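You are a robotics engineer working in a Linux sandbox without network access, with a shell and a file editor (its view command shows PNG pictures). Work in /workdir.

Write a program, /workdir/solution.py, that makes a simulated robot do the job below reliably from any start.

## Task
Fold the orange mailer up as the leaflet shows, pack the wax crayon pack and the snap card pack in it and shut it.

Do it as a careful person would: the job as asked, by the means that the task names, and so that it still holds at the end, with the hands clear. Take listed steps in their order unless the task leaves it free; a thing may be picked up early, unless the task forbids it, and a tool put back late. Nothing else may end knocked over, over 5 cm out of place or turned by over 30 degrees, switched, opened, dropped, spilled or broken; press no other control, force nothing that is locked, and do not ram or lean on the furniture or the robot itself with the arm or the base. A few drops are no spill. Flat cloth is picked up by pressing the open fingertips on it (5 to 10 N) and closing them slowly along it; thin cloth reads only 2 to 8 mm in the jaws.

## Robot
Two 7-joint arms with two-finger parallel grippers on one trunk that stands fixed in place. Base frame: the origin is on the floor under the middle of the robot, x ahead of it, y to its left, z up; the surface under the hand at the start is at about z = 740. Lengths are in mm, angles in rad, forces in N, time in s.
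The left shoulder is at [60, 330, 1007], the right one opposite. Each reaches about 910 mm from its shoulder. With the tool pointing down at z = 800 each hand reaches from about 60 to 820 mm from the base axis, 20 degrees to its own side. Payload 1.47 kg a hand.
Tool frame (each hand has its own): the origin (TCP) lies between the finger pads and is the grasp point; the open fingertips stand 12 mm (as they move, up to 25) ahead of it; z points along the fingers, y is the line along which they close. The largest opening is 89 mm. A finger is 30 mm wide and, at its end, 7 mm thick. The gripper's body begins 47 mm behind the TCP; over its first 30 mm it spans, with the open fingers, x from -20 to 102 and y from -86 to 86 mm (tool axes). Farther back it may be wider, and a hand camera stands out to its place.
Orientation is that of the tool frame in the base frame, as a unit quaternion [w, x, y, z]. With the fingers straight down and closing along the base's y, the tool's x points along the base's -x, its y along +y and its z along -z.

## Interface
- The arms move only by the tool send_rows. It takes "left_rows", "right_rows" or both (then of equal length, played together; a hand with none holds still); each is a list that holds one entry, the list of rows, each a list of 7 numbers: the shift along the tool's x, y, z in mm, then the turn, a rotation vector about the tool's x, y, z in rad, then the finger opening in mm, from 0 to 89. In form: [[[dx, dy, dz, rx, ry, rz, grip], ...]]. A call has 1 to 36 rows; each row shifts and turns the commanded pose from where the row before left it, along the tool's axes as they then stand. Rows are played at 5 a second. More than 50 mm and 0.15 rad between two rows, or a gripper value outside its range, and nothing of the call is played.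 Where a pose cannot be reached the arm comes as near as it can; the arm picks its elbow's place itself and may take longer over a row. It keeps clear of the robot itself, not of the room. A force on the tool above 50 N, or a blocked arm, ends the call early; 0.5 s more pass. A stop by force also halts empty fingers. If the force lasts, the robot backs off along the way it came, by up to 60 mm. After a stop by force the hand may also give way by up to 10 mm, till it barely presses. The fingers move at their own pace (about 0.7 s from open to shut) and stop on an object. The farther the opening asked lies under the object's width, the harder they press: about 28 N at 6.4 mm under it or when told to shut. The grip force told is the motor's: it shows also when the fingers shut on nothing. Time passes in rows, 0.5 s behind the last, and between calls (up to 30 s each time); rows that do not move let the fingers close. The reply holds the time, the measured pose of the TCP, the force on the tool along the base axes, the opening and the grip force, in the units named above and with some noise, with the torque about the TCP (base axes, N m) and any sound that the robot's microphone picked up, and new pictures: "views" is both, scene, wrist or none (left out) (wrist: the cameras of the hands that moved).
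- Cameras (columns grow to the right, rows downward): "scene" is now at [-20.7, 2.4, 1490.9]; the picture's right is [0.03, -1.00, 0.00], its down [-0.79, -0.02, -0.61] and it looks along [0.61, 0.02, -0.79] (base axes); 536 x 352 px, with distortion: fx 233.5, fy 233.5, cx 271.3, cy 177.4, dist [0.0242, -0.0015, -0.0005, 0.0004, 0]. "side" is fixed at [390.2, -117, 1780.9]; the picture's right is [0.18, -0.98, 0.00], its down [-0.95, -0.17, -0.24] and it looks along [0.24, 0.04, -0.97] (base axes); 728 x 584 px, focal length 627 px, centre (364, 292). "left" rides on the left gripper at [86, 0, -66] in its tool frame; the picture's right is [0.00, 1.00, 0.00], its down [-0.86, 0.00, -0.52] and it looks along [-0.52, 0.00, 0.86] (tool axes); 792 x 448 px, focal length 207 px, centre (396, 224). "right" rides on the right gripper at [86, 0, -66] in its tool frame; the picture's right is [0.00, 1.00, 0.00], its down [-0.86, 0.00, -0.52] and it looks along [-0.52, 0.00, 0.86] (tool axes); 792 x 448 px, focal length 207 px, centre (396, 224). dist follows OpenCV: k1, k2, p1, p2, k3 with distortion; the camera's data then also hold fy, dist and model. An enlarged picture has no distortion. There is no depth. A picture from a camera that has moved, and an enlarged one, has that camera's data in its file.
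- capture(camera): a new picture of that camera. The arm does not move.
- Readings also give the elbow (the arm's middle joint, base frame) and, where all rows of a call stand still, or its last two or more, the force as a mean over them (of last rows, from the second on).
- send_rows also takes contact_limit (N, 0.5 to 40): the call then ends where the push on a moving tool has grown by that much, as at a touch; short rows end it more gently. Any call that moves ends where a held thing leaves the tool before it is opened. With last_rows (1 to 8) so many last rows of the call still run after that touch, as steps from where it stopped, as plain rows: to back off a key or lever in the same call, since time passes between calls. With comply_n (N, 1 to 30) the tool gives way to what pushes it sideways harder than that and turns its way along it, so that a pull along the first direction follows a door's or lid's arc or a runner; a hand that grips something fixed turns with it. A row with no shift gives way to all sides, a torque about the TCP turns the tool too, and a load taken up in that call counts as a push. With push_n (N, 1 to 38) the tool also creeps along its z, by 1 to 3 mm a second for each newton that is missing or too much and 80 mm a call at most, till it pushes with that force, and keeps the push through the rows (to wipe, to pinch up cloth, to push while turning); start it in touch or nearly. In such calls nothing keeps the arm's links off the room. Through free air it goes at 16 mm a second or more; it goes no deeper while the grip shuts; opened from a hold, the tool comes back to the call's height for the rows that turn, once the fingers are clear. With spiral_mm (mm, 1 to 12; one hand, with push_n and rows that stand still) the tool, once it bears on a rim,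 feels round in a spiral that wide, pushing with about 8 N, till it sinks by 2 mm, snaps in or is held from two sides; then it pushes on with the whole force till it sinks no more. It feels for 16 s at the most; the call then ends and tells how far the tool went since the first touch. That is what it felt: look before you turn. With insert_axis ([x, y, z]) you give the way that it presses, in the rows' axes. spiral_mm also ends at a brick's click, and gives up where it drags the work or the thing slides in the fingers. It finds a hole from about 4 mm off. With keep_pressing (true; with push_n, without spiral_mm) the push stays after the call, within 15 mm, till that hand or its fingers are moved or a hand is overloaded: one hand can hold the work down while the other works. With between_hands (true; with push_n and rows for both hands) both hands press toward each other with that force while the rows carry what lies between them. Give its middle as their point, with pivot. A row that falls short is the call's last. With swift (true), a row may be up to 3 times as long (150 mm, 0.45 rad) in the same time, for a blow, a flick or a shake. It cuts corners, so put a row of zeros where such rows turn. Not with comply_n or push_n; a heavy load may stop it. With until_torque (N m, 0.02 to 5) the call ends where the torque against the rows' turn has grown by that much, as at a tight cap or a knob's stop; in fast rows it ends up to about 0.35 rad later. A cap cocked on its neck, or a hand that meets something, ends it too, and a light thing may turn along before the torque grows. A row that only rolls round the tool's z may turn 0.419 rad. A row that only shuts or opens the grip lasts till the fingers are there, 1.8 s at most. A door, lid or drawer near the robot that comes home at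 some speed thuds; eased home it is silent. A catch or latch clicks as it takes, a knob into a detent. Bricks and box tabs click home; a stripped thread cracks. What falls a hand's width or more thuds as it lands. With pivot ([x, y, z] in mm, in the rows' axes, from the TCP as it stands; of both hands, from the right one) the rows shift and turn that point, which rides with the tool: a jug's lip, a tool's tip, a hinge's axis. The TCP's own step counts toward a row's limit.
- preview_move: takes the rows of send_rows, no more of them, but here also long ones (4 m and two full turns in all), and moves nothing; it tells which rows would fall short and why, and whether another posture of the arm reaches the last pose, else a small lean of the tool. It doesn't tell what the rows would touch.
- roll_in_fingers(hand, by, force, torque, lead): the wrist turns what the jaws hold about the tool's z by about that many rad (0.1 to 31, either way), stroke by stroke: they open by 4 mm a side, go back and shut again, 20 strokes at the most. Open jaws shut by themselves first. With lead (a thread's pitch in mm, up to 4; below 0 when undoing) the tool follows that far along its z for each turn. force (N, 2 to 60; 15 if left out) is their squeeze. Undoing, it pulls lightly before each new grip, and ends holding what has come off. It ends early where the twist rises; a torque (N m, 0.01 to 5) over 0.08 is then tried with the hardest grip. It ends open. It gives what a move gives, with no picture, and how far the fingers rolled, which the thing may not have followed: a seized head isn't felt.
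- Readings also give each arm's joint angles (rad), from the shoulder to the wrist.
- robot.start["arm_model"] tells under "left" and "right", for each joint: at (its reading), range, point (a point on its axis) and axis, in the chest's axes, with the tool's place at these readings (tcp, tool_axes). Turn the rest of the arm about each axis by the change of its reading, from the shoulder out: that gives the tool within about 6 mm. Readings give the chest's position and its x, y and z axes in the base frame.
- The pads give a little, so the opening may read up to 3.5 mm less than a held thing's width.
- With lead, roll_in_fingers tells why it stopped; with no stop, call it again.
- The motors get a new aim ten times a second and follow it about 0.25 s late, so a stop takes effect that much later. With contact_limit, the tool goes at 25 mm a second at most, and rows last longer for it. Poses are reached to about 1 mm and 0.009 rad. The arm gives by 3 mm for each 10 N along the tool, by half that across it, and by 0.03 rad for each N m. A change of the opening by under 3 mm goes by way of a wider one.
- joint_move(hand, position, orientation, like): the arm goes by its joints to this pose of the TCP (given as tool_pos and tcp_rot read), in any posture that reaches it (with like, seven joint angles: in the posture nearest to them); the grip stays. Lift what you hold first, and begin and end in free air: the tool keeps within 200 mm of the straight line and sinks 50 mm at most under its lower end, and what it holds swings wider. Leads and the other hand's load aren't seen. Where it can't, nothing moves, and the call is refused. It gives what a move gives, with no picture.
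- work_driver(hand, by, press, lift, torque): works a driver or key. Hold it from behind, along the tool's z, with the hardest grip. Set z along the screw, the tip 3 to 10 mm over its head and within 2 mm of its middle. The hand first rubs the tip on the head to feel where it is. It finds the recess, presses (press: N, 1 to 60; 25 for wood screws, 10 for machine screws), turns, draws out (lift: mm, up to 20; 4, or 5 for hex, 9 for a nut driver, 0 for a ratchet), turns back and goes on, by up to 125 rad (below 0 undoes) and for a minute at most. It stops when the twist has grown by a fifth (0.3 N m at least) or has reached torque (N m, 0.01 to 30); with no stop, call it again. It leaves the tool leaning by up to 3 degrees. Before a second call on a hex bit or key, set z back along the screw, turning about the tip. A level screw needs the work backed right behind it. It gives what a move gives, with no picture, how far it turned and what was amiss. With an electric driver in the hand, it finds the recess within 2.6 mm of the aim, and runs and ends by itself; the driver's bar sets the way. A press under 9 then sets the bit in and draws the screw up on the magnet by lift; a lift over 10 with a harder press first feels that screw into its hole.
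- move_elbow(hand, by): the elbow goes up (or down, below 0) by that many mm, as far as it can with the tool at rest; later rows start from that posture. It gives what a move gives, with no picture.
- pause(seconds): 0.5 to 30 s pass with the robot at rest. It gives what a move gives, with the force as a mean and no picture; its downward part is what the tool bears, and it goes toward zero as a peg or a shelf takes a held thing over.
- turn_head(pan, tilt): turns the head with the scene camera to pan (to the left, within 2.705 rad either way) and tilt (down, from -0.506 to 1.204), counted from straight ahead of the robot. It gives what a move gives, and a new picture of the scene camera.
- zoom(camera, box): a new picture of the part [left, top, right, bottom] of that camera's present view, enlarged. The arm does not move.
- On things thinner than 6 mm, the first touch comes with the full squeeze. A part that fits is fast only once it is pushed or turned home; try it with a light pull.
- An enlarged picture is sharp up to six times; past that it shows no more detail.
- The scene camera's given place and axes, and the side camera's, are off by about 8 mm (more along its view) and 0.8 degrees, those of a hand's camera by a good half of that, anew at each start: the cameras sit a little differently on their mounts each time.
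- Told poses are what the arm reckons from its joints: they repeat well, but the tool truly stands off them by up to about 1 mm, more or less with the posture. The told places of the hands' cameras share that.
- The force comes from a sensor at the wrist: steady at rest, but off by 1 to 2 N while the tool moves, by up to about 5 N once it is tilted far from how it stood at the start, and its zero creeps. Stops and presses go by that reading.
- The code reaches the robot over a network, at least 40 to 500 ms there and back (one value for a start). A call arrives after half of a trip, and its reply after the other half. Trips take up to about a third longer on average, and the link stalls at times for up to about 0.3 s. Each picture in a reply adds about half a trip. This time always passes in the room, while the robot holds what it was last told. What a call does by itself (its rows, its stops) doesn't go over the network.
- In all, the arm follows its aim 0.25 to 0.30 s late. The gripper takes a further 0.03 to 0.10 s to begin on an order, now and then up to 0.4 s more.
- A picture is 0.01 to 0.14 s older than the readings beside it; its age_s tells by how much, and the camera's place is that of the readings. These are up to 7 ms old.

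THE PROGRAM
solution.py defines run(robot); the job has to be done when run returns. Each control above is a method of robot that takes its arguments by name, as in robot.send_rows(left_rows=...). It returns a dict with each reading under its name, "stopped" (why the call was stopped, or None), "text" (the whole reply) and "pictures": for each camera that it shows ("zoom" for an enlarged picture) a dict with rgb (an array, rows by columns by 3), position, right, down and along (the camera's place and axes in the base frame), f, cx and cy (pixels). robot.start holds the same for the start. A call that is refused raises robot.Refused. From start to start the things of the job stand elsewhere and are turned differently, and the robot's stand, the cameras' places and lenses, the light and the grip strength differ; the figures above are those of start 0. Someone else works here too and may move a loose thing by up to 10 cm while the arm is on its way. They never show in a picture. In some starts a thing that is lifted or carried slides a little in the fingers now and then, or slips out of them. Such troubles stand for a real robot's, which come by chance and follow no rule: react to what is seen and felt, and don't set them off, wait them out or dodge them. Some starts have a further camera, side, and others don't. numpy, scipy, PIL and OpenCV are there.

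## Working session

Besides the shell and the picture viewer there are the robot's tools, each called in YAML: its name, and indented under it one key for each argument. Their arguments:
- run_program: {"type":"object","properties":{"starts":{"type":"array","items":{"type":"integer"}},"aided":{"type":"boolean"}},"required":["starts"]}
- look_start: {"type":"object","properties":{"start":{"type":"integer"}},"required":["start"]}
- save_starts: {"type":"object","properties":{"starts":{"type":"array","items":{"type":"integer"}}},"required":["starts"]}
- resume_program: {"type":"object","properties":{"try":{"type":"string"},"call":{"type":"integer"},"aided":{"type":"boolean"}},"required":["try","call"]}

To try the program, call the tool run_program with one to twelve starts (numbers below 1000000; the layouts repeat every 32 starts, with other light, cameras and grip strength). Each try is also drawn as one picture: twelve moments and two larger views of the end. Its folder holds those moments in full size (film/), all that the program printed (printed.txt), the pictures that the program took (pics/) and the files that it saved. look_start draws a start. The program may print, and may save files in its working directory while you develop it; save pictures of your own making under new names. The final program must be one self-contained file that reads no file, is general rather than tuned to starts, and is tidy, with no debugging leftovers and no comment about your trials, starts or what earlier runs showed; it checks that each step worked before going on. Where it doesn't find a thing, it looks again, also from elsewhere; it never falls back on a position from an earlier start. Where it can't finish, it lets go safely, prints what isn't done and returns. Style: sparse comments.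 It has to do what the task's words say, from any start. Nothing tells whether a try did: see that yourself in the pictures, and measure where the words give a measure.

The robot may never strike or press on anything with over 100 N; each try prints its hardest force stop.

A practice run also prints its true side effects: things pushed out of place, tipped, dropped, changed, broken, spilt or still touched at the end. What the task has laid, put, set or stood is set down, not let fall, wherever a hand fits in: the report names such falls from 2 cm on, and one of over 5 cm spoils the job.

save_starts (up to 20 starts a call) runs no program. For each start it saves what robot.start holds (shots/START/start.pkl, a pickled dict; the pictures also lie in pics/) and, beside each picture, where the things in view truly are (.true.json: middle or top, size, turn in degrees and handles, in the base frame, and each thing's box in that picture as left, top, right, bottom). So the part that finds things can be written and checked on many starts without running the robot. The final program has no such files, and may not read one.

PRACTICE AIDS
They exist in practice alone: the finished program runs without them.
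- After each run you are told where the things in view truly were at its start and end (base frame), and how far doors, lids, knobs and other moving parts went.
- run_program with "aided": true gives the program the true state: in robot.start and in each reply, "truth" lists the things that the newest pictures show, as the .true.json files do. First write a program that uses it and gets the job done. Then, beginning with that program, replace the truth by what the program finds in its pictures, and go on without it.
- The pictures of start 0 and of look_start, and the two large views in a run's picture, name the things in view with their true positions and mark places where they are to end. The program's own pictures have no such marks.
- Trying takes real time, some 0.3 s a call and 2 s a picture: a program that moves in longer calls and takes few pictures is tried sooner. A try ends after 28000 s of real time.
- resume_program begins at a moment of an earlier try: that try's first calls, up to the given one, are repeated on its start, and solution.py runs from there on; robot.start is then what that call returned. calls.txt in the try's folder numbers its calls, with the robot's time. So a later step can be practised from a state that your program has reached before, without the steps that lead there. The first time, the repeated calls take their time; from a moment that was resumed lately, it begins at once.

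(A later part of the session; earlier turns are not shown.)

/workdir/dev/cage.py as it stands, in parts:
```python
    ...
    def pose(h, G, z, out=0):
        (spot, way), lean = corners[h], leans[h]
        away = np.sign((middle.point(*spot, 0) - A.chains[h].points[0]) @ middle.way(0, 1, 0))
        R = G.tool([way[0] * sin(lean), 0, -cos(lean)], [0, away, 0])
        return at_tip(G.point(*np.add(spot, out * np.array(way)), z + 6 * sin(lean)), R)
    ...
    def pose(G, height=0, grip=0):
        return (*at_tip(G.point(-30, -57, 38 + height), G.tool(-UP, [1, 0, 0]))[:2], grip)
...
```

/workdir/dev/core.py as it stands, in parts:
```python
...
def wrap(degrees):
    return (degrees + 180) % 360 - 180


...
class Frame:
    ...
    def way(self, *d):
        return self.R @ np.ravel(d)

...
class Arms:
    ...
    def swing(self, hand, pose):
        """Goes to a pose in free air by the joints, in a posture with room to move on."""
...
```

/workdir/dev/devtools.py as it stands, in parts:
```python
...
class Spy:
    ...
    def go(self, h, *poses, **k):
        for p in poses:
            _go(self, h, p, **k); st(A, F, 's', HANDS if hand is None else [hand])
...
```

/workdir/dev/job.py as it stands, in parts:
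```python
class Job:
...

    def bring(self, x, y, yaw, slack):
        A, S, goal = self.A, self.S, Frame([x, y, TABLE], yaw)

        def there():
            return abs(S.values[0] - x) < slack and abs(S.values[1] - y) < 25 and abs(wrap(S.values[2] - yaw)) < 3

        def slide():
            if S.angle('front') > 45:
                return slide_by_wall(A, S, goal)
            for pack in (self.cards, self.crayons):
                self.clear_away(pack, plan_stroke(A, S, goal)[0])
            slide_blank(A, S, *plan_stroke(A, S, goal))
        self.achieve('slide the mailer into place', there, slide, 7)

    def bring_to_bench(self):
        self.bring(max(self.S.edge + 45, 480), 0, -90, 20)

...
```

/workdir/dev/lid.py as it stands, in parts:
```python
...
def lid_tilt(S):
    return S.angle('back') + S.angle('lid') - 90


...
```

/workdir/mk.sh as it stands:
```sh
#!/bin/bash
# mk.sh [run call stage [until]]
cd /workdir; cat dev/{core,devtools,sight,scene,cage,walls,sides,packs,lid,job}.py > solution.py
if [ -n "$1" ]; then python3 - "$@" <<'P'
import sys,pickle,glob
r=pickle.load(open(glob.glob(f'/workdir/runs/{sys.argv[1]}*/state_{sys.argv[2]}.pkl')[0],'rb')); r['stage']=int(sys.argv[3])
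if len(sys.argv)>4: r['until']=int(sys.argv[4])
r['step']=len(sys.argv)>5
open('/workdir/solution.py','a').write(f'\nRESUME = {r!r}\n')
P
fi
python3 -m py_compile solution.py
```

```bash
cd /workdir && cat dev/cage.py dev/walls.py dev/sides.py
```

```text
# Fingertip places in pairs of opposite inner corners of the blank's outline, each with its way out.
CAGES = [[((s * 149.5, -74.5), (s, -1)), (far, (-s, 1))]
         for s in (1, -1) for far in ((-s * 149.5, 74.5), (-s * 85, 245.5))]
PIVOT = (0, 40, 0)


def frame_at(pivot, yaw, mirror=1):
    return Frame(pivot - Frame((0, 0, 0), yaw).way(PIVOT), yaw, mirror)


def frames_between(a, b, stride=1):
    start, end, twist = a.point(PIVOT), b.point(PIVOT), wrap(b.yaw - a.yaw)
    count = max(np.linalg.norm(end - start) / 14, abs(twist) / 3.5, stride) / stride
    return [frame_at(start + (end - start) * k, a.yaw + twist * k, a.mirror) for k in steps(0, 1, 1 / count)]


def routes(F, goal, edge):
    """The blank turns while it lies well on the table, and only then goes over the edge."""
    ways = [[F, goal]]
    if abs(wrap(goal.yaw - F.yaw)) > 8:
        (x, y, _), end = F.point(PIVOT), goal.point(PIVOT)[1]
        x = np.clip(x, edge + 110, edge + 160)
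        ways = [[F, frame_at(np.array([x, first, TABLE]), F.yaw), frame_at(np.array([x, end, TABLE]), goal.yaw), goal]
                for first in (end, y)]
    return [[F] + [f for a, b in zip(stops, stops[1:]) for f in frames_between(a, b)] for stops in ways]


def reachable_part(A, frames, corners, leans, edge):
    off = {h: False for h in HANDS}
    for i, F in enumerate(frames):
        tips = {h: F.point(*corners[h][0], 0) for h in HANDS}
        for h in HANDS:
            wrist = tips[h] - F.way(230 * sin(leans[h]) * corners[h][1][0], 0, 0)
            reach = np.linalg.norm((wrist - A.chains[h].points[0])[:2])
            if not 230 < reach < 695 or (off[h] and tips[h][0] > edge - 8):
                return frames[:i]
            off[h] |= tips[h][0] < edge - 12
        if tips['left'][1] - tips['right'][1] < 125 + 4 * sum(leans.values()):
            return frames[:i]
    return frames


def plan_stroke(A, S, goal):
    """The frames, corners and leans of the stroke that leaves the least of the way to the goal."""
    options = []
    for frames in routes(S.frame(), goal, S.edge):
        for corners in [dict(zip(HANDS, pair[::k])) for pair in CAGES for k in (1, -1)]:
            for leans in [dict(zip(HANDS, pair)) for pair in ((0, 0), (0, 25), (25, 0))]:
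                part = reachable_part(A, frames, corners, leans, S.edge)
                if len(part) > 1:
                    options.append((1 - len(part) / len(frames) + 0.01 * sum(leans.values()), part, corners, leans))
    if not options:
        raise Failure('the blank is out of reach')
    return min(options, key=lambda option: option[0])[1:]


def slide_blank(A, S, frames, corners, leans):
    """Slides the flat blank through the frames, caged between two fingertips."""
    F, middle = frames[0], frames[len(frames) // 2]
    log('stroke', len(frames), [c[0] for c in corners.values()], *leans.values())

    def pose(h, G, z, out=0):
        (spot, way), lean = corners[h], leans[h]
        away = np.sign((middle.point(*spot, 0) - A.chains[h].points[0]) @ middle.way(0, 1, 0))
        R = G.tool([way[0] * sin(lean), 0, -cos(lean)], [0, away, 0])
        return at_tip(G.point(*np.add(spot, out * np.array(way)), z + 6 * sin(lean)), R)
    A.grip(0, *HANDS)
    for h in HANDS:
        A.swing(h, pose(h, F, 120, 8))
    A.together({h: [pose(h, F, 35, 8)] for h in HANDS})
    S.glance(*HANDS)
    A.together({h: landing(pose(h, F, 0, 8), 1.8) for h in HANDS})
    st(A, F, 'down')
    height = {h: max(A.tip(h)[2] - TABLE - 6 * sin(leans[h]), -0.5) - 2 for h in HANDS}  # lest they climb
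    S.expect(dict(enumerate([*frames[-1].origin[:2], frames[-1].yaw])))
    A.together({h: [pose(h, F, height[h], out) for out in (8, 5, 2, 0)] for h in HANDS})
    for _ in range(5):
        if not A.together({h: [pose(h, G, height[h]) for G in frames] for h in HANDS}, contact_limit=26):
            break
        st(A, F, 'caught')
        gaps = [sum(np.linalg.norm(pose(h, G, height[h])[0] - A.aim[h][0]) for h in HANDS) for G in frames]
        frames = frames[np.argmin(gaps):]
    else:
        raise Snag('a fingertip keeps catching on something')
    st(A, frames[-1], 'moved %s %.0f' % (frames[-1].origin[:2], frames[-1].yaw))
    A.together({h: [A.shifted(h, 120 * UP)] for h in HANDS})


def slide_by_wall(A, S, goal):
    """Slides the mailer to the goal by its front wall."""
    F = S.frame()
    hand = 'left' if F.way(0, 1, 0)[1] + goal.way(0, 1, 0)[1] < -0.3 else 'right'
    F = F.facing([1, side_of(hand), 0])
    F.origin -= F.way(0, 37 * cos(S.angle('front')), 0)  # the pinch sets a leaning wall upright

    def pose(G, height=0, grip=0):
        return (*at_tip(G.point(-30, -57, 38 + height), G.tool(-UP, [1, 0, 0]))[:2], grip)
    A.grip(34, hand)
    A.swing(hand, pose(F, 100))
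    A.go(hand, pose(F, 45, 34))
    S.glance(hand)
    A.go(hand, pose(F, 0, 34))
    A.grip(0, hand)
    st(A, F, 'pinch', [hand])
    if A.opening(hand) < 1.2:
        raise Snag('the fingers missed the front wall')
    S.expect(dict(enumerate([*goal.origin[:2], F.yaw + wrap(goal.yaw - F.yaw)])))
    A.go(hand, *map(pose, frames_between(F, goal, 2)))
    A.grip(34, hand)
    A.shift(hand, 110 * UP)


def wall_tool(F, s, e):
    """Tool axes that point at the front (s = -1) or back (1) wall from outside, e degrees downward."""
    return F.tool([0, -s * cos(e), -sin(e)], [1, 0, 0])


def on_wall(F, s, u, a, r, out):
    """The point r up a wall that is folded by a degrees, and out from its middle plane."""
    return F.point(u, s * (57 + r * cos(a) + out * sin(a)), 1.3 + r * sin(a) - out * cos(a))


def under_edge(F, s, u, a, length, depth=20):
    R, below = wall_tool(F, s, 45), F.way(0, s * sin(45), -cos(45))
    return at_tip(on_wall(F, s, u, a, length, 1.3) + depth * R[:, 2] + (7 + 0.3 * depth) * below, R)


def on_face(F, s, u, a, e, r=40):
    return at_tip(on_wall(F, s, u, a, r, 1.3 + 6 * abs(cos(a - e))), wall_tool(F, s, e))


def get_under(pose, out):
    return [(pose[0] + out + height * UP, *pose[1:]) for height in (90, 45, 30, 20, 10, 0)] + [pose]


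def hold_down(A, S, hand, pose, newtons):
    A.go(hand, raised(pose, 70))
    S.glance(hand)
    A.press(hand, pose, newtons)
    st(A, S.frame(), 'hold', [hand])
    if A.force(hand)[2] < 10 or abs(A.tip(hand)[2] - TABLE - 5) > 8:
        raise Snag("the finger doesn't bear on the mailer's floor")


def crease_wall(A, F, hand, s, u, e, depth):
    """Presses a wall far over and keeps it there, so that it springs back to about upright."""
    aim = depth + 4
    for _ in range(5):
        A.go(hand, on_face(F, s, u, aim, e), step=4)
        A.wait(1.5)
        _, v, z = F.local(A.tip(hand))
        reached = np.degrees(np.arctan2(z - 1.3, s * v - 57)) + 1.9 + 8.6 * abs(cos(150 - e))
        st(A, F, 'aim %.0f reached %.0f' % (aim, reached), [hand])
        aim = min(aim + np.clip(depth - reached, -6, 8), 186)
    A.go(hand, *[on_face(F, s, u, a, np.interp(a, (90, 135), (min(e, 45), e))) for a in steps(160, 72, 11)],
         at_tip(F.point(u, s * 125, 40), wall_tool(F, s, min(e, 45))))


def wall_hands(S):
    """The mailer's frame with u away from the robot, and the hands at its front and back."""
    F = S.frame().facing([1, 0, 0])
    back = 'left' if F.way(0, 1, 0)[1] > 0 else 'right'
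    return F, other(back), back


def fold_front(A, S):
    F, front, back = wall_hands(S)
    R, slant = wall_tool(F, 1, 45), wall_tool(F, -1, 45)
    lane = lane_at(F, (0, -119, 0), (1, 0, 0), S.edge - BRINK)
    if S.angle('front') < 22:
        lift = [*get_under(under_edge(F, -1, lane, -3, 62), F.way(0, -32, 0)),
                *[under_edge(F, -1, lane, a, 62) for a in (*steps(-3, 62, 8), 48, 35)],
                at_tip(F.point(lane, -132, 13), slant)]
    else:
        lift = [at_tip(F.point(-32, -150, z), slant) for z in (80, 13)]
    A.grip(0, *HANDS)
    A.swing(back, at_tip(F.point(-40, 100, 110), R))
    A.swing(front, raised(lift[0], 40))
    hold_down(A, S, back, at_tip(F.point(-40, 22, 6.7), R), 22)
    S.expect({'front': 89, ('front ear', 1): -25, ('front ear', -1): -25})
    A.go(front, *lift, at_tip(F.point(-32, -132, 13), slant))
    st(A, F, 'lifted', [front])
    A.go(front, *[under_edge(F, -1, -32, a, 62, 13) for a in steps(17, 60, 6)],
         *[on_face(F, -1, -32, a, np.interp(a, (90, 135), (45, 55))) for a in steps(60, 135, 9)])
    crease_wall(A, F, front, -1, -32, 55, 152.5)
    A.together({front: [A.shifted(front, F.way(0, -40, 120))],
                back: [A.shifted(back, 10 * UP), A.shifted(back, F.way(0, 110, 110))]})


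def fold_back(A, S):
    F, front, back = wall_hands(S)
    R, low = F.tool(-UP, [0, -1, 0]), wall_tool(F, 1, 30)
    lane = min(lane_at(F, (0, 215, 0), (1, 0, 0), S.edge - BRINK), -106)
    length = 166 + 0.35 * (lane + 97)
    if S.height('flap') < 36:
        lift = [*get_under(under_edge(F, 1, lane, -2, length), F.way(0, 32, 0)),
                *[under_edge(F, 1, lane, a, length, np.interp(a, (10, 30), (20, 13))) for a in steps(-2, 60, 7)],
                *[on_face(F, 1, lane, a, 45, length - 22) for a in (*steps(60, 99, 9), 99, 99, *steps(99, 45, 12))],
                *[at_tip(F.point(u, 215, z), low) for u, z in ((lane, 70), (lane, 27), (-20, 27))]]
    else:
        lift = [at_tip(F.point(-20, 320, z), low) for z in (90, 28)]
    A.together({back: [A.shifted(back, grip=0)], front: [A.shifted(front, grip=89)]})
    A.swing(back, raised(lift[0], 50))
    A.swing(front, at_tip(F.point(-20, -25, 130), R))
    hold_down(A, S, front, at_tip(F.point(-20, -25, CARD), R, 89), 24)
    log('lane', lane, length)
    S.expect({'back': 88, 'lid': -50, ('back ear', 1): -40, ('back ear', -1): -40})
    A.go(back, *lift, at_tip(F.point(-20, 165, 28), low))
    st(A, F, 'lifted', [back])
    A.go(back, on_face(F, 1, -20, 70, 30), step=15)
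    A.go(back, *[on_face(F, 1, -20, a, np.interp(a, (70, 135), (30, 36))) for a in steps(70, 135, 3.5)])
    crease_wall(A, F, back, 1, -20, 36, 162.5)
    A.go(back, at_tip(F.point(-20, 215, 35), low), at_tip(F.point(-20, 270, 90), low))
    A.go(front, A.shifted(front, 10 * UP), A.shifted(front, 170 * UP))


def side_tool(F, e):
    """Tool axes that point at the side wall at +u from outside, e degrees downward."""
    return F.tool([-cos(e), 0, -sin(e)], [0, 1, 0])


def side_frame(S, hand):
    return S.frame().facing([0, side_of(hand), 0])


def hold_floor(A, S, F, hand):
    spot = at_tip(F.point(-35, 0, 6.4), F.tool([sin(15), 0, -cos(15)], [-1, 0, 0]))
    A.swing(hand, raised(spot, 130))
    hold_down(A, S, hand, spot, 22)


def leave_side(A, F, hand):
    holder = other(hand)
    A.together({hand: [A.shifted(hand, F.way(10, 0, 30)), A.shifted(hand, F.way(60, 0, 110))],
                holder: [A.shifted(holder, F.way(by)) for by in ((0, 0, 12), (-20, 0, 130), (-150, 0, 150))]})


def on_ear(F, t, a):
    """The finger against the front (t = -1) or back (1) ear when that is folded by a degrees."""
    d = np.interp(a, (0, 90), (36, 48)) if a <= 90 else np.interp(a, (90, 150), (18, 36))
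    u, v = 93.7 + d * cos(a) + 1.3 * sin(a), 57 - d * sin(a) + 1.3 * cos(a)
    v += 15 + 16 * min(0, sin(a)) if a <= 90 else -15
    return at_tip(F.point(u, t * v, 22), side_tool(F, 35))


def fold_ears(A, S, hand):
    F = side_frame(S, hand)
    R = side_tool(F, 35)
    A.grip(0, *HANDS)
    hold_floor(A, S, F, other(hand))
    A.swing(hand, at_tip(F.point(200, -120, 120), R))
    for t, ear in ((-1, 'front ear'), (1, 'back ear')):
        if S.angle(ear, F.mirror) > 55:
            continue
        S.expect({(ear, F.mirror): 90, ear.split()[0]: 83})
        A.go(hand, *[at_tip(F.point(u, t * v, 22), R) for u, v in ((185, 120), (150, 120), (115, 120), (115, 100), (118, 86))],
             *[on_ear(F, t, a) for a in steps(-12, 90, 12)])
        A.go(hand, *[on_ear(F, t, a) for a in steps(90, 162, 12)])
        st(A, F, 'e160', [hand])
        A.wait(3)
        A.go(hand, *[on_ear(F, t, a) for a in steps(162, 90, 24)], at_tip(F.point(170, t * 24, 24), R))
    leave_side(A, F, hand)


def under_side(F, v, a):
    R = side_tool(F, 45)
    rim = F.point(93 + 133 * cos(a) + 1.3 * sin(a), v, 1.3 + 133 * sin(a) - 1.3 * cos(a))
    return at_tip(rim + 20 * R[:, 2] - 13 * F.way(-sin(45), 0, cos(45)), R)


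def by_finger(F, finger, u, z, e, grip, v=-15):
    """The pose that puts the gripping side of the inner (1) or outer (-1) fingertip at this point."""
    return at_tip(F.point(u, v, z) - finger * grip / 2 * F.way(-sin(e), 0, cos(e)), side_tool(F, e), grip)


def nudge_back_wall(A, F, hand):
    """Sweeps the lid forward from behind, which brings the back wall upright."""
    def spots(*points):
        return [at_tip(F.point(p), side_tool(F, 35)) for p in points]
    A.go(hand, *spots((175, 120, 130), (175, 260, 100), (55, 260, 100), (55, 215, 100)))
    A.go(hand, *spots((55, 175, 105), (55, 112, 145), (55, 112, 145), (55, 175, 105), (55, 215, 100)), step=12)
    st(A, F, 'nudged', [hand])
    A.go(hand, *spots((55, 260, 100), (175, 260, 100), (230, 60, 110)))


def astride(F, *rows):
    return [by_finger(F, -1, *row) for row in rows]


def seat_tabs(A, F, hand):
    """Pinches the inner wall against the outer one and pushes it down. Tells whether its tabs clicked."""
    clicks = A.clicks
    A.go(hand, *astride(F, (96, 22, 90, 30), (95, 18, 90, 30), (94, 15, 90, 30)))
    st(A, F, 'g30', [hand])
    A.go(hand, *astride(F, *[(93.5, 15, 90, grip) for grip in (26, 22, 18, 14, 10, 6, 0)], (90.5, 15, 90, 0)))
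    st(A, F, 'g0', [hand])
    for depth in (7, 3, 3, 3, 2, 2, 2):
        if A.clicks > clicks or A.opening(hand) > 12.5 or np.linalg.norm(A.force(hand)) > 39:
            break
        A.shift(hand, [*0.15 * A.force(hand)[:2], -depth], step=4)
        st(A, F, 'down', [hand])
    A.go(hand, *astride(F, (91.5, min(15, F.local(A.tip(hand))[2]), 90, 0)))
    A.grip(30, hand)
    return A.clicks > clicks


def roll_side(A, S, hand):
    """Raises an outer side wall, rolls the inner one over the ears and presses its tabs into the floor."""
    F = side_frame(S, hand)
    lane = lane_at(F, (226, 0, 0), (0, 1, 0), S.edge - BRINK)
    A.grip(0, *HANDS)
    hold_floor(A, S, F, other(hand))
    A.swing(hand, at_tip(F.point(240, -20, 130), side_tool(F, 45)))
    if S.angle('outer', -F.mirror) < 45:
        nudge_back_wall(A, F, hand)
    S.expect({'front': 89, 'back': 88, **{(part, F.mirror): 90 for part in ('outer', 'top', 'inner')}})
    A.go(hand, *get_under(under_side(F, lane, -3), F.way(32, 0, 0)),
         *[under_side(F, lane, a) for a in steps(-3, 58, 7)],
         *[by_finger(F, 1, 93 + 115 * cos(a) + 6 * sin(a), 1.3 + 115 * sin(a) - 6 * cos(a), 45, 0,
                     np.interp(a, (58, 88), (lane, -15))) for a in steps(58, 88, 6)],
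         *[by_finger(F, 1, u, z, 45, grip) for u, z, grip in ((108, 112, 0), (112, 108, 25), (108, 106, 48))])
    st(A, F, 'open', [hand])
    over = []
    for b in steps(0, 90, 10):
        along, out = np.interp(b, (0, 90), (43, 33)), np.interp(b, (0, 60), (6, 1.5))
        over.append(by_finger(F, 1, 93 - along * sin(b) + out * cos(b), 64.3 + along * cos(b) + out * sin(b),
                              np.interp(b, (0, 90), (45, 62)), 48))
    A.go(hand, *over)
    A.go(hand, *astride(F, (99, 39, 66, 48), (98, 36, 72, 48), (96, 32, 78, 42), (96, 27, 84, 42), (96, 24, 90, 36)))
    for _ in range(3):
        if seat_tabs(A, F, hand):
            break
    A.go(hand, *astride(F, (104.5, 15, 90, 30), (104.5, 90, 90, 30), (88, 90, 90, 0)))
    A.go(hand, *landing(by_finger(F, -1, 88, 65.5, 90, 0), 8.5)[2:])
    st(A, F, 'top', [hand])
    A.shift(hand, 12 * UP)
    leave_side(A, F, hand)
```

```bash
cd /workdir && cat dev/packs.py dev/lid.py; cat brief.sh show.sh ex.sh; cat tmp/e5.py
```

```text
def leaning(way, lean):
    return axes(-UP * cos(lean) + way * sin(lean), way)


def on_pack(pack, middle, way, lean):
    """The pose of a hand that grasps the pack across its width, with the camera toward this way."""
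    return at_tip(middle + (4 + 15 * abs(sin(lean))) * UP, leaning(way, lean), pack.size[1])[:2]


def grasp_of(A, hand, pack, lean):
    x, y, yaw = pack.place
    middle, way = np.array([x, y, TABLE]), np.array([cos(yaw), sin(yaw), 0])
    return on_pack(pack, middle, way * np.sign(way @ (middle - A.chains[hand].points[0])), lean)


def hand_for(pack):
    return 'left' if pack.place[1] > 0 else 'right'


def can_grasp(A, pack, lean):
    chain = A.chains[hand_for(pack)]
    p, R = grasp_of(A, chain.hand, pack, lean)
    spare = 25 * unit((p - chain.points[0]) * (1, 1, 0))
    found = [chain.posture(p + spare + height * UP, R) for height in (0, 110)]
    return all(miss < 2e-3 and joints[5] > 0.25 for joints, miss in found)


def locate(S, pack):
    if pack.find(S.views):
        return
    for x, height in ((S.edge + 150, 300), (S.edge + 300, 330), (S.edge + 40, 330)):
        if pack.find(S.watch(x, height)):
            return
    raise Failure(f"the {pack.name} can't be seen lying on the table")


def pick(A, S, hand, pack, lean):
    """Grasps a pack, looking at it again on the way down until it stays where it is."""
    width = pack.size[1]
    p, R = grasp_of(A, hand, pack, lean)
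    A.grip(width + 24, hand)
    A.swing(hand, (p + 110 * UP, R, 0))
    for height in (110, 30, 30, 30, 30):
        A.go(hand, (p + height * UP, R, width + 24))
        if not pack.find([S.view(hand)]):
            A.shift(hand, 45 * UP + 45 * R[:, 0])
            if not pack.find([S.view(hand)]):
                raise Snag(f'the {pack.name} has gone')
        (before, Q), (p, R) = (p, R), grasp_of(A, hand, pack, lean)
        if R[:, 0] @ Q[:, 0] < 0:
            raise Snag(f'the {pack.name} has been turned')
        if height == 30 and np.linalg.norm(p - before) < 4:
            break
    if A.go(hand, (p + 24 * UP, R, width + 24), (p, R, width + 24), contact_limit=7):
        raise Snag('a finger came down on something')
    A.grip(width - 8, hand)
    st(A, S.frame(), 'grasp', [hand])
    check_held(A, hand, pack)


def check_held(A, hand, pack):
    if not -4.5 < A.opening(hand) - pack.size[1] < 4:
        raise Snag(f"the {pack.name} isn't in the fingers")


def set_down(A, hand, pack, p, R):
    grip = A.aim[hand][2]
    if A.aim[hand][0][2] > p[2] + 20:
        A.go(hand, (p + 16 * UP, R, grip), step=30, carrying=True)
    check_held(A, hand, pack)
    A.go(hand, (p - 8 * UP, R, grip), contact_limit=3)
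    A.grip(pack.size[1] + 7, hand)


def is_aside(S, place, frames, room=66):
    outline, middle = np.vstack(list(CLOUDS.values()))[::5], (*place[:2], TABLE)
    return (abs(place[1]) > (335 if place[0] > S.edge + 120 else 450)
            and all(np.linalg.norm(outline - F.local(middle), axis=1).min() > room for F in frames))


def draw_near(A, S, pack):
    """Drags a pack that lies too far away to be grasped, with a fingertip on its top."""
    hand, top = hand_for(pack), np.array([*pack.place[:2], TABLE + pack.size[2]])
    way = unit((top - A.chains[hand].points[0]) * (1, 1, 0))
    pose = at_tip(top - 12 * way, leaning(way, 62), x=-15)
    A.grip(0, hand)
    A.swing(hand, raised(pose, 70))
    A.press(hand, pose, 7)
    st(A, S.frame(), 'drag', [hand])
    A.shift(hand, -100 * way, step=15)
    A.shift(hand, 90 * UP)


def park(A, S, pack, frames):
    """Moves a pack, just above the table, to a bare place at the side."""
    hand = hand_for(pack)
    spots = [np.array([max(S.edge + 135, 590) + x, side_of(hand) * y, TABLE])
             for y in (410, 380, 450, 490) for x in (0, 60, -40)]
    spot = next((s for s in spots if is_aside(S, s, frames, 76) and S.is_bare(s, pack)), None)
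    lean = next((a for a in (0, -15, 15, 30, 45, 55) if can_grasp(A, pack, a)), None)
    log('park', pack.name, pack.place, spot, lean)
    if lean is None:
        return draw_near(A, S, pack)
    if spot is None:
        raise Failure(f'there is no room for the {pack.name} at the side')
    pick(A, S, hand, pack, lean)
    p, R = on_pack(pack, spot, np.array([1, 0, 0]), lean)
    A.go(hand, A.shifted(hand, 12 * UP), (p + 12 * UP, R, A.aim[hand][2]), step=30, carrying=True)
    set_down(A, hand, pack, p, R)
    A.shift(hand, 110 * UP)


def seat_in_hand(A, S, hand, pack):
    """How far forward and upward of its usual place in the fingers the hand's camera shows the pack."""
    check_held(A, hand, pack)
    view, (p, R) = S.view(hand), A.pose(hand)
    way = unit(R[:, 0] * (1, 1, 0))
    middle, ways = p - on_pack(pack, 0, way, pack.lean)[0], np.array([way, UP])

    def parts(values):
        return [pack.cloud @ axes(UP, way).T @ turn(UP * np.radians(values[2])).T + middle + values[:2] @ ways]
    sighting = Sighting(parts, [view], [pack.mask(view)])
    values = sighting.refine(sighting.search([0, 0, 0], [4, 4, 3]), [8, 8, 5])
    log('  slide', values, '%.3f' % sighting.misfit(values, 1), pack.name in TRUTH and ways @ (TRUTH[pack.name]['centre'] - middle - UP * pack.size[2] / 2))
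    return values[:2]


def stow(A, S, pack, level, way):
    """Lays a pack in the box, coming in low from the side."""
    hand = hand_for(pack)
    F = S.frame().facing([0, -side_of(hand), 0])

    def over(u, z):
        return on_pack(pack, F.point(u, 2, z), F.way(way), pack.lean)

    def carry(*poses):
        A.go(hand, *[(p, R, A.aim[hand][2]) for p, R, *_ in poses], step=30, carrying=True)
    pick(A, S, hand, pack, pack.lean)
    seat = seat_in_hand(A, S, hand, pack)
    carry(A.shifted(hand, 12 * UP), over(-220, 12))
    try:
        S.glance(other(hand))
        if np.linalg.norm(seat_in_hand(A, S, hand, pack) - seat) > 7:
            raise Snag(f'the {pack.name} has slid in the fingers')
        carry(over(-170, 92), over(0, 92))
        p, R = over(0, level)
        p -= (seat_in_hand(A, S, hand, pack) - seat).clip(-15, (15, 0)) @ [F.way(way), UP]
        carry((p + (92 - level) * UP, R))
        set_down(A, hand, pack, p, R)
    except Snag:
        check_held(A, hand, pack)
        if F.local(A.tip(hand))[0] > -170:
            carry(A.shifted(hand, (over(0, 92)[0] - A.aim[hand][0]) * UP), over(-220, 92))
        set_down(A, hand, pack, *over(-220, 0))
        raise
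    st(A, F, 'put', [hand])
    A.go(hand, (*over(0, 90), A.aim[hand][2]))
    A.shift(hand, F.way(-230, 0, 30))


def is_packed(S, pack):
    """Whether all views that show the pack show it low inside the box."""
    spots = [view.on_plane(np.argwhere(pack.mask(view))[:, ::-1], TABLE + 30) for view in S.views]
    middles = [S.frame().local(seen.mean(0))[:2] for seen in spots if len(seen) > 200]
    log('  packed?', pack.name, *middles)
    return bool(middles) and (np.abs(middles) < (75, 48)).all()


def on_wing(F, tilt, fold, grip, back=0, lean=15):
    """The pose of a hand that pinches the wing at +u, with the lid tilt degrees past upright."""
    along, inward = F.way(0, -sin(tilt), cos(tilt)), F.way(0, -cos(tilt), -sin(tilt))
    outward = F.way(cos(fold), 0, 0) + inward * sin(fold)
    R = axes(-along * cos(lean) - outward * sin(lean), along * sin(lean) - outward * cos(lean))
    tip = F.point(82, 57, 63.3) + np.interp(lean, (15, 70), (66, 62)) * along
    tip += np.interp(lean, (15, 70), (29, 22)) * outward
    return at_tip(tip - back * R[:, 2], R)[0], R, grip


def behind_box(F, z, v=72):
    """The finger stands behind the back wall, and its knuckle bears on the lid."""
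    R = F.tool([-sin(18), sin(10), -cos(18)], [1, 0, 0])
    return at_tip(F.point(-38, v, 63) + (63 - z) * R[:, 2], R)


def flap_point(F, fold, u, d, tilt=49):
    return F.point(u, 57 - 110 * sin(tilt) - d * sin(tilt + fold), 63.3 + 110 * cos(tilt) + d * cos(tilt + fold))


def level_tool(F, a):
    return F.tool([-1, 0, 0], [0, sin(a), -cos(a)])


def on_flap(F, fold, u, grip=0, tilt=49):
    R = level_tool(F, tilt + fold)
    return at_tip(flap_point(F, fold, u, 40, tilt), R)[0], R, grip


def against_flap(F, point):
    return at_tip(point + F.way(0, -18, 10.5), level_tool(F, 100))


def lid_tilt(S):
    return S.angle('back') + S.angle('lid') - 90


def tuck_wings(A, S):
    """Both hands fold the wings and lower the lid until the wings are between the side walls."""
    sides = {h: side_frame(S, h) for h in HANDS}
    tilt, fold, lean = lid_tilt(S), 0, np.interp(S.values[0], (500, 560), (70, 80))
    if min(S.angle('wing', 1), S.angle('wing', -1)) > 25:
        fold, lean = 50, 15  # folded before and sprung back
    A.grip(44, *HANDS)
    for h in HANDS:
        A.swing(h, on_wing(sides[h], tilt, fold, 44, 80, lean))
    S.glance(*HANDS)
    A.together({h: [on_wing(sides[h], tilt, fold, 44, 0, lean)] for h in HANDS}, step=30)
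    A.grip(0, *HANDS)
    st(A, sides['right'], 'pinch')
    if min(map(A.opening, HANDS)) < 1.2:
        raise Snag('the fingers missed a wing')
    S.expect({'lid': 91, 'flap': 88, ('wing', 1): 89, ('wing', -1): 89})
    A.together({h: [on_wing(sides[h], t, fold, 0, 0, lean) for t in steps(tilt, 0, 6)] for h in HANDS})
    for h in HANDS if lean > 15 else ():
        A.grip(16, h)
        A.go(h, *[on_wing(sides[h], 0, 0, 16, 0, a) for a in steps(lean, 15, 8)])
        A.grip(0, h)
    st(A, sides['right'], 'upright')
    A.together({h: [on_wing(sides[h], 0, w, 0) for w in steps(fold, 93, 6)] for h in HANDS})
    st(A, sides['right'], 'folded')
    A.together({h: [on_wing(sides[h], t, np.interp(t, (20, 40), (93, 90)), 0) for t in steps(0, 48, 4)] for h in HANDS})
    st(A, sides['right'], 'lowered')
    let_go_of_wing(A, sides['left'], 'left', 0)
    prop_lid(A, sides['left'])
    A.grip(14, 'right')
    A.go('left', behind_box(sides['left'], 51), step=3)
    let_go_of_wing(A, sides['right'], 'right', 36)
    st(A, sides['right'], 'held')


def let_go_of_wing(A, F, hand, grip):
    A.grip(14, hand)
    A.go(hand, on_wing(F, 48, 90, 14, 45), step=15)
    A.shift(hand, F.way(130, 0, 70), grip)


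def prop_lid(A, F):
    A.grip(0, 'left')
    A.swing('left', raised(behind_box(F, 60, 110), 110))
    A.go('left', behind_box(F, 68, 82), behind_box(F, 60, 73), behind_box(F, 56), behind_box(F, 54))


def tuck_flap(A, S, tilt):
    """The left hand keeps the lid down while the right one folds the flap and leads it behind the front wall."""
    L, R = (side_frame(S, h) for h in HANDS)
    bent = np.clip(S.angle('flap'), -40, 80)
    S.expect({'lid': 91, 'flap': 88})
    A.grip(36, 'right')
    A.swing('right', on_flap(R, bent, 170, 36, tilt))
    A.go('right', on_flap(R, bent, 60, 36, tilt), step=30)
    A.grip(0, 'right')
    st(A, R, 'pinch')
    if A.opening('right') < 1.2:
        raise Snag('the fingers missed the flap')
    A.go('right', *[on_flap(R, f, 60) for f in steps(bent, 91, 7)])
    A.wait(3)
    A.go('right', *[on_flap(R, f, 60) for f in steps(91, 51, 7)])
    A.grip(20, 'right')
    A.go('right', on_flap(R, 51, 100, 20), *[against_flap(R, flap_point(R, 25, u, 30)) for u in (100, 100, 48)], step=25)
    st(A, R, 'over')
    A.go('right', *[against_flap(R, flap_point(R, f, 48, np.interp(f, (50, 80), (38, 43)))) for f in steps(40, 128, 7)])
    st(A, R, 'f128')
    for k in (1, 2, 3):
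        A.together({'left': [behind_box(L, 51 - 7.5 * j) for j in (k - 0.5, k)],
                    'right': [against_flap(R, R.point(48, -30 - 4 * j, 91 - 4.5 * j)) for j in (k - 0.5, k)]})
        st(A, R, 'k%d' % k)
    A.go('right', A.shifted('right', R.way(0, -22, 3)), A.shifted('right', R.way(130, -22, 20)), step=20)
    A.go('left', A.shifted('left', L.way(0, 10, 20)), A.shifted('left', L.way(60, 30, 120)), step=15)
    st(A, R, 'free')


def press_lid(A, S):
    F = side_frame(S, 'left')
    top = at_tip(F.point(0, -35, 64.5), F.tool(-UP, [1, 0, 0]))
    A.go('left', raised(top, 110), raised(top, 70))
    A.go('left', raised(top, -3), step=8)
    st(A, F, 'top')
    A.go('left', raised(top, 6), raised(top, 12), raised(top, 110), step=15)
#!/bin/bash
cd /workdir; date; n=$(ls runs | tail -1 | cut -c1-3); n=${1:-$n}
for d in runs/${n}_*; do echo "== $d $(grep -c '^stroke' $d/log.txt) strokes, $(grep -c '^park' $d/log.txt) parks, clicks $(grep -c 'SOUND.*click' $d/log.txt), pinches $(grep -c '^g0' $d/log.txt)"; grep -E "^(STOP|SNAG|FAILED|DONE|REACH|JUMP|caught|SOUND.*thud)" $d/log.txt | grep -v "STOP.*held thing" | cut -c1-150; done
#!/bin/bash
cd /workdir; date; n=$(ls runs | tail -1 | cut -c1-3); n=${1:-$n}
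for d in runs/${n}_*; do echo "== $d"; grep -v "^STOP stopped in row.*changed by as much\|^jm" $d/log.txt | if [ -n "$2" ]; then sed -E "s/ (BW|FW|LBE|LFE|LI|LO|LT|RBE|RFE|RI|RO|RT)=[0-9]+//g"; else cat; fi | cut -c1-230; done
#!/bin/bash
# ex.sh run statecall resumecall file.py
cd /workdir; ./mk.sh $1 $2 0
cat >> solution.py <<P
RESUME['n']=$3
def run(robot):
    job = Job(Spy(robot)); A,S=job.A,job.S
    for h in HANDS: S.mounts[h][:]=RESUME['mounts'][h]
    S.values,S.edge=np.array(RESUME['values']),RESUME['edge']
    for p,place in zip((job.cards,job.crayons),RESUME['packs']): p.place=None if place is None else np.array(place[:3])
    try: experiment(job,A,S)
    except (Snag,Failure) as e: log('EXC',e)
P
cat $4 >> solution.py; python3 -m py_compile solution.py
def experiment(job,A,S):
    global st, against_flap
    A.aim={h:(*A.pose(h),g) for h,g in RESUME['grips'].items()}
    real, af, todo = st, against_flap, ['lowered']
    def st(A,F,tag='',hands=HANDS):
        global against_flap
        real(A,F,tag,hands)
        if tag in todo:
            todo.clear(); against_flap=lambda F,p: af(F,F.point(48,-90,125)); raise Snag('injected')
        if tag=='top': against_flap=af
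    job.shut(); log(true_angles())
```

```bash
cd /workdir && cat runs/066*/log.txt | cut -c1-220; sed -n 325,350p runs/066*/calls.txt | cut -c1-260
```

```text
 glance [-4.2 1.1 -0.6] 0.000
pinch c312 L[-104 103 105] F[1 0 1] o3.2 R[103 103 105] F[0 -1 2] o3.2 | 482,0,742 y-90 t0 | BW=89 FW=90 LI=88 LO=90 LT=91 RI=86 RO=90 RT=93 lid=-48
upright c319 L[-111 57 130] F[0 0 0] o2.7 R[111 57 128] F[0 0 0] o2.7 | 482,0,741 y-90 t0 | lid=0
folded c320 L[-81 28 130] F[0 0 1] o3.2 R[80 28 129] F[-1 0 0] o3.2 | 482,1,742 y-90 t0 | LW=93 RW=92
lowered c321 L[-82 -11 87] F[0 0 2] o3.2 R[82 -11 87] F[0 1 0] o3.2 | 483,0,742 y-90 t0 | LW=90 RW=90 lid=47
SNAG shut the lid injected
 search 0.342
 look [474.6 -6.4 -85.4] 0.000 err [-1.4 -0.4 -0.4] RFE=90(nan) RBE=90(nan) LFE=91(nan) LBE=90(nan)
MARK shut the lid call 331 t=538 476,-6,741 y-85 t0 | LW=51 RW=49 lid=8
JUMP 333 orange mailer [476.0, -6.0, 741.0] [472.0, 69.0, 741.0]
JUMP 333 snap card pack [476.0, -7.0, 752.0] [473.0, 65.0, 752.0]
JUMP 333 wax crayon pack [473.0, -3.0, 771.0] [470.0, 67.0, 771.0]
 glance [15.6 11.5 10.7] 0.616
SNAG slide the mailer into place the mailer has been moved
 search 0.117
 look [471.3 68.4 -74.4] 0.000 err [-0.7 -0.6 0.6] RBE=90(nan) LFE=91(nan) LBE=90(nan)
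MARK slide the mailer into place call 341 t=554 472,69,741 y-75 t0 | RFE=90
JUMP 342 orange mailer [472.0, 69.0, 741.0] [470.0, 115.0, 741.0]
JUMP 342 snap card pack [473.0, 65.0, 752.0] [473.0, 107.0, 752.0]
JUMP 342 wax crayon pack [470.0, 67.0, 771.0] [470.0, 109.0, 771.0]
 glance [12. 14.7 5.6] 0.242
SNAG slide the mailer into place the mailer has been moved
 look [469.2 113.9 -68.7] 0.000 err [-0.8 -1.1 0.3] RBE=90(nan) LFE=91(nan) LBE=90(nan)
MARK slide the mailer into place call 350 t=569 470,115,741 y-69 t0 | 
 glance [1.3 2.9 -0.9] 0.002
pinch c355 R[-30 -57 38] F[0 0 0] o2.7 | 470,115,742 y-69 t0 | LFE=90
 look [479.5 -0.5 -90.1] 0.000 err [-0.5 -0.5 -0.1] RBE=90(nan) LBE=90(nan)
MARK slide the mailer into place call 362 t=586 480,0,741 y-90 t0 | lid=-4
 glance [-0. 1.1 0.2] 0.000
pinch c369 L[-101 38 130] F[1 0 0] o2.7 R[101 38 130] F[-1 0 0] o2.7 | 480,0,742 y-90 t0 | 
upright c370 L[-101 34 129] F[1 0 0] o2.7 R[100 35 129] F[-1 0 0] o2.7 | 480,-1,742 y-90 t0 | lid=-1
folded c371 L[-80 28 129] F[2 0 1] o3.2 R[80 28 129] F[-2 0 0] o3.2 | 480,-1,742 y-90 t0 | LW=92 RW=93
lowered c372 L[-82 -11 87] F[2 0 3] o3.2 R[82 -11 86] F[-2 0 0] o3.2 | 480,0,742 y-90 t0 | LW=90 RW=90 lid=47
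held c381 L[41 74 53] F[0 0 4] R[213 -52 177] F[0 0 -1] o35.9 | 479,-1,741 y-90 t0 | 
pinch c384 L[41 74 53] F[0 0 2] R[60 -57 162] F[0 -1 0] o2.7 | 475,0,741 y-91 t0 | 
over c389 L[41 74 52] F[1 0 3] R[48 -108 135] F[0 0 0] | 478,0,741 y-90 t0 | TF=49
f128 c390 L[41 74 52] F[1 -1 2] R[48 -108 135] F[0 0 0] | 478,0,741 y-90 t0 | 
k1 c391 L[43 76 46] F[-1 0 5] R[48 -108 135] F[0 0 -1] | 478,0,741 y-90 t0 | lid=52
k2 c392 L[45 77 41] F[-1 0 7] e4 R[48 -108 135] F[0 0 0] | 478,0,741 y-90 t0 | lid=57
k3 c393 L[47 79 34] F[-1 -1 6] e4 R[48 -108 135] F[0 0 0] | 478,0,741 y-90 t0 | lid=65
free c395 L[-12 107 151] F[1 -1 0] R[178 -130 156] F[0 0 -1] | 478,-1,741 y-91 t0 | lid=42
top c397 L[0 -35 63] F[0 -2 4] R[-178 -130 156] F[0 0 0] | 512,-2,741 y-90 t0 | lid=86
 search 0.205
 look [511.6 -2.1 -89.9] 0.000 err [-0.4 -0.1 0.1] FW=98(90) RBE=90(nan) RW=79(88) LBE=90(nan) LW=82(88)
MARK shut the lid call 402 t=657 512,-2,741 y-90 t0 | lid=58
pinch c408 L[41 73 55] F[0 -1 1] R[60 -76 107] F[0 0 0] o3.2 | 512,-2,741 y-90 t0 | 
over c413 L[41 73 55] F[1 0 1] R[48 -72 154] F[0 0 0] | 512,-1,741 y-90 t0 | lid=49
f128 c414 L[40 75 55] F[0 3 1] R[48 -47 103] F[0 -5 1] | 514,-1,741 y-89 t0 | TF=123 lid=52
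k1 c415 L[44 77 49] F[-1 3 5] e5 R[48 -52 96] F[0 -3 0] | 515,-2,741 y-88 t0 | TF=115
k2 c416 L[46 78 44] F[-1 1 8] e7 R[48 -57 91] F[0 -3 -1] | 515,-2,741 y-88 t0 | TF=111 lid=57
k3 c417 L[48 80 38] F[-2 1 10] e8 R[49 -60 87] F[0 -3 -1] | 515,-2,741 y-88 t0 | TF=106 lid=63
free c419 L[-12 108 152] F[1 -1 1] R[178 -82 108] F[0 0 0] | 515,-3,741 y-88 t0 | 
top c421 L[0 -35 63] F[0 -2 3] R[-178 -82 108] F[0 0 0] | 515,-3,741 y-88 t0 | TF=89 lid=90
 look [513.6 -2.2 -88.4] 0.000 err [-1.4 0.8 -0.4] FW=98(89) RBE=90(nan) RW=79(89) LBE=90(nan) LW=82(89)
MARK shut the lid call 426 t=706 515,-3,741 y-88 t0 | 
{'LW': 89.0, 'RW': 89.0, 'LT': 91.2, 'RT': 92.7, 'LO': 89.6, 'RO': 89.6, 'LI': 88.1, 'RI': 86.7, 'lid': 90.5, 'TF': 89.1, 'BW': 91.2, 'FW': 89.1, 'RFE': 89.5, 'LFE': 89.5}
325 526.9 s send_rows
326 528.3 s send_rows
327 529.5 s send_rows
328 533.6 s joint_move
329 537.7 s joint_move
330 537.8 s capture
331 538.0 s capture
332 541.3 s send_rows
333 545.1 s joint_move
334 546.3 s send_rows
335 546.4 s capture
336 548.1 s send_rows
337 548.9 s send_rows
338 550.1 s joint_move
339 553.9 s joint_move
340 554.0 s capture
341 554.2 s capture
342 560.4 s joint_move
343 561.4 s send_rows
344 561.5 s capture
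345 563.2 s send_rows
346 564.0 s send_rows
347 565.1 s joint_move
348 568.9 s joint_move
349 568.9 s capture
350 569.1 s capture
```

```bash
cd /workdir && python3 - <<'P'
import re
p='dev/cage.py'; s=open(p).read()
s=s.replace("""    A.swing(hand, pose(F, 100))
    A.go(hand, pose(F, 45, 34))
""","""    p, R, _ = pose(F, 100)
    A.swing(hand, (p - F.way(0, 70, 0) * (lid_tilt(S) > -25), R, 34))  # an upright lid is in the camera's way
    A.go(hand, pose(F, 45, 34))
""")
open(p,'w').write(s)
p='dev/job.py'; s=open(p).read()
s=s.replace("def bring(self, x, y, yaw, slack):","def bring(self, x, y, yaw, slack, twist=3):")
s=s.replace("abs(wrap(S.values[2] - yaw)) < 3","abs(wrap(S.values[2] - yaw)) < twist")
s=s.replace("0, -90, 20)","0, -90, 20, 6)")
open(p,'w').write(s)
P
./mk.sh; grep -n "twist" dev/job.py
```

```text
55:    def bring(self, x, y, yaw, slack, twist=3):
59:            return abs(S.values[0] - x) < slack and abs(S.values[1] - y) < 25 and abs(wrap(S.values[2] - yaw)) < twist
76:        for wall, fold, x, y, twist in (('front', fold_front, 79, aside, 12), ('back', fold_back, 85, 0, -4)):
78:                self.bring(max(S.edge + x, 394), y * side, -90 + (90 - twist) * side, 5)
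```

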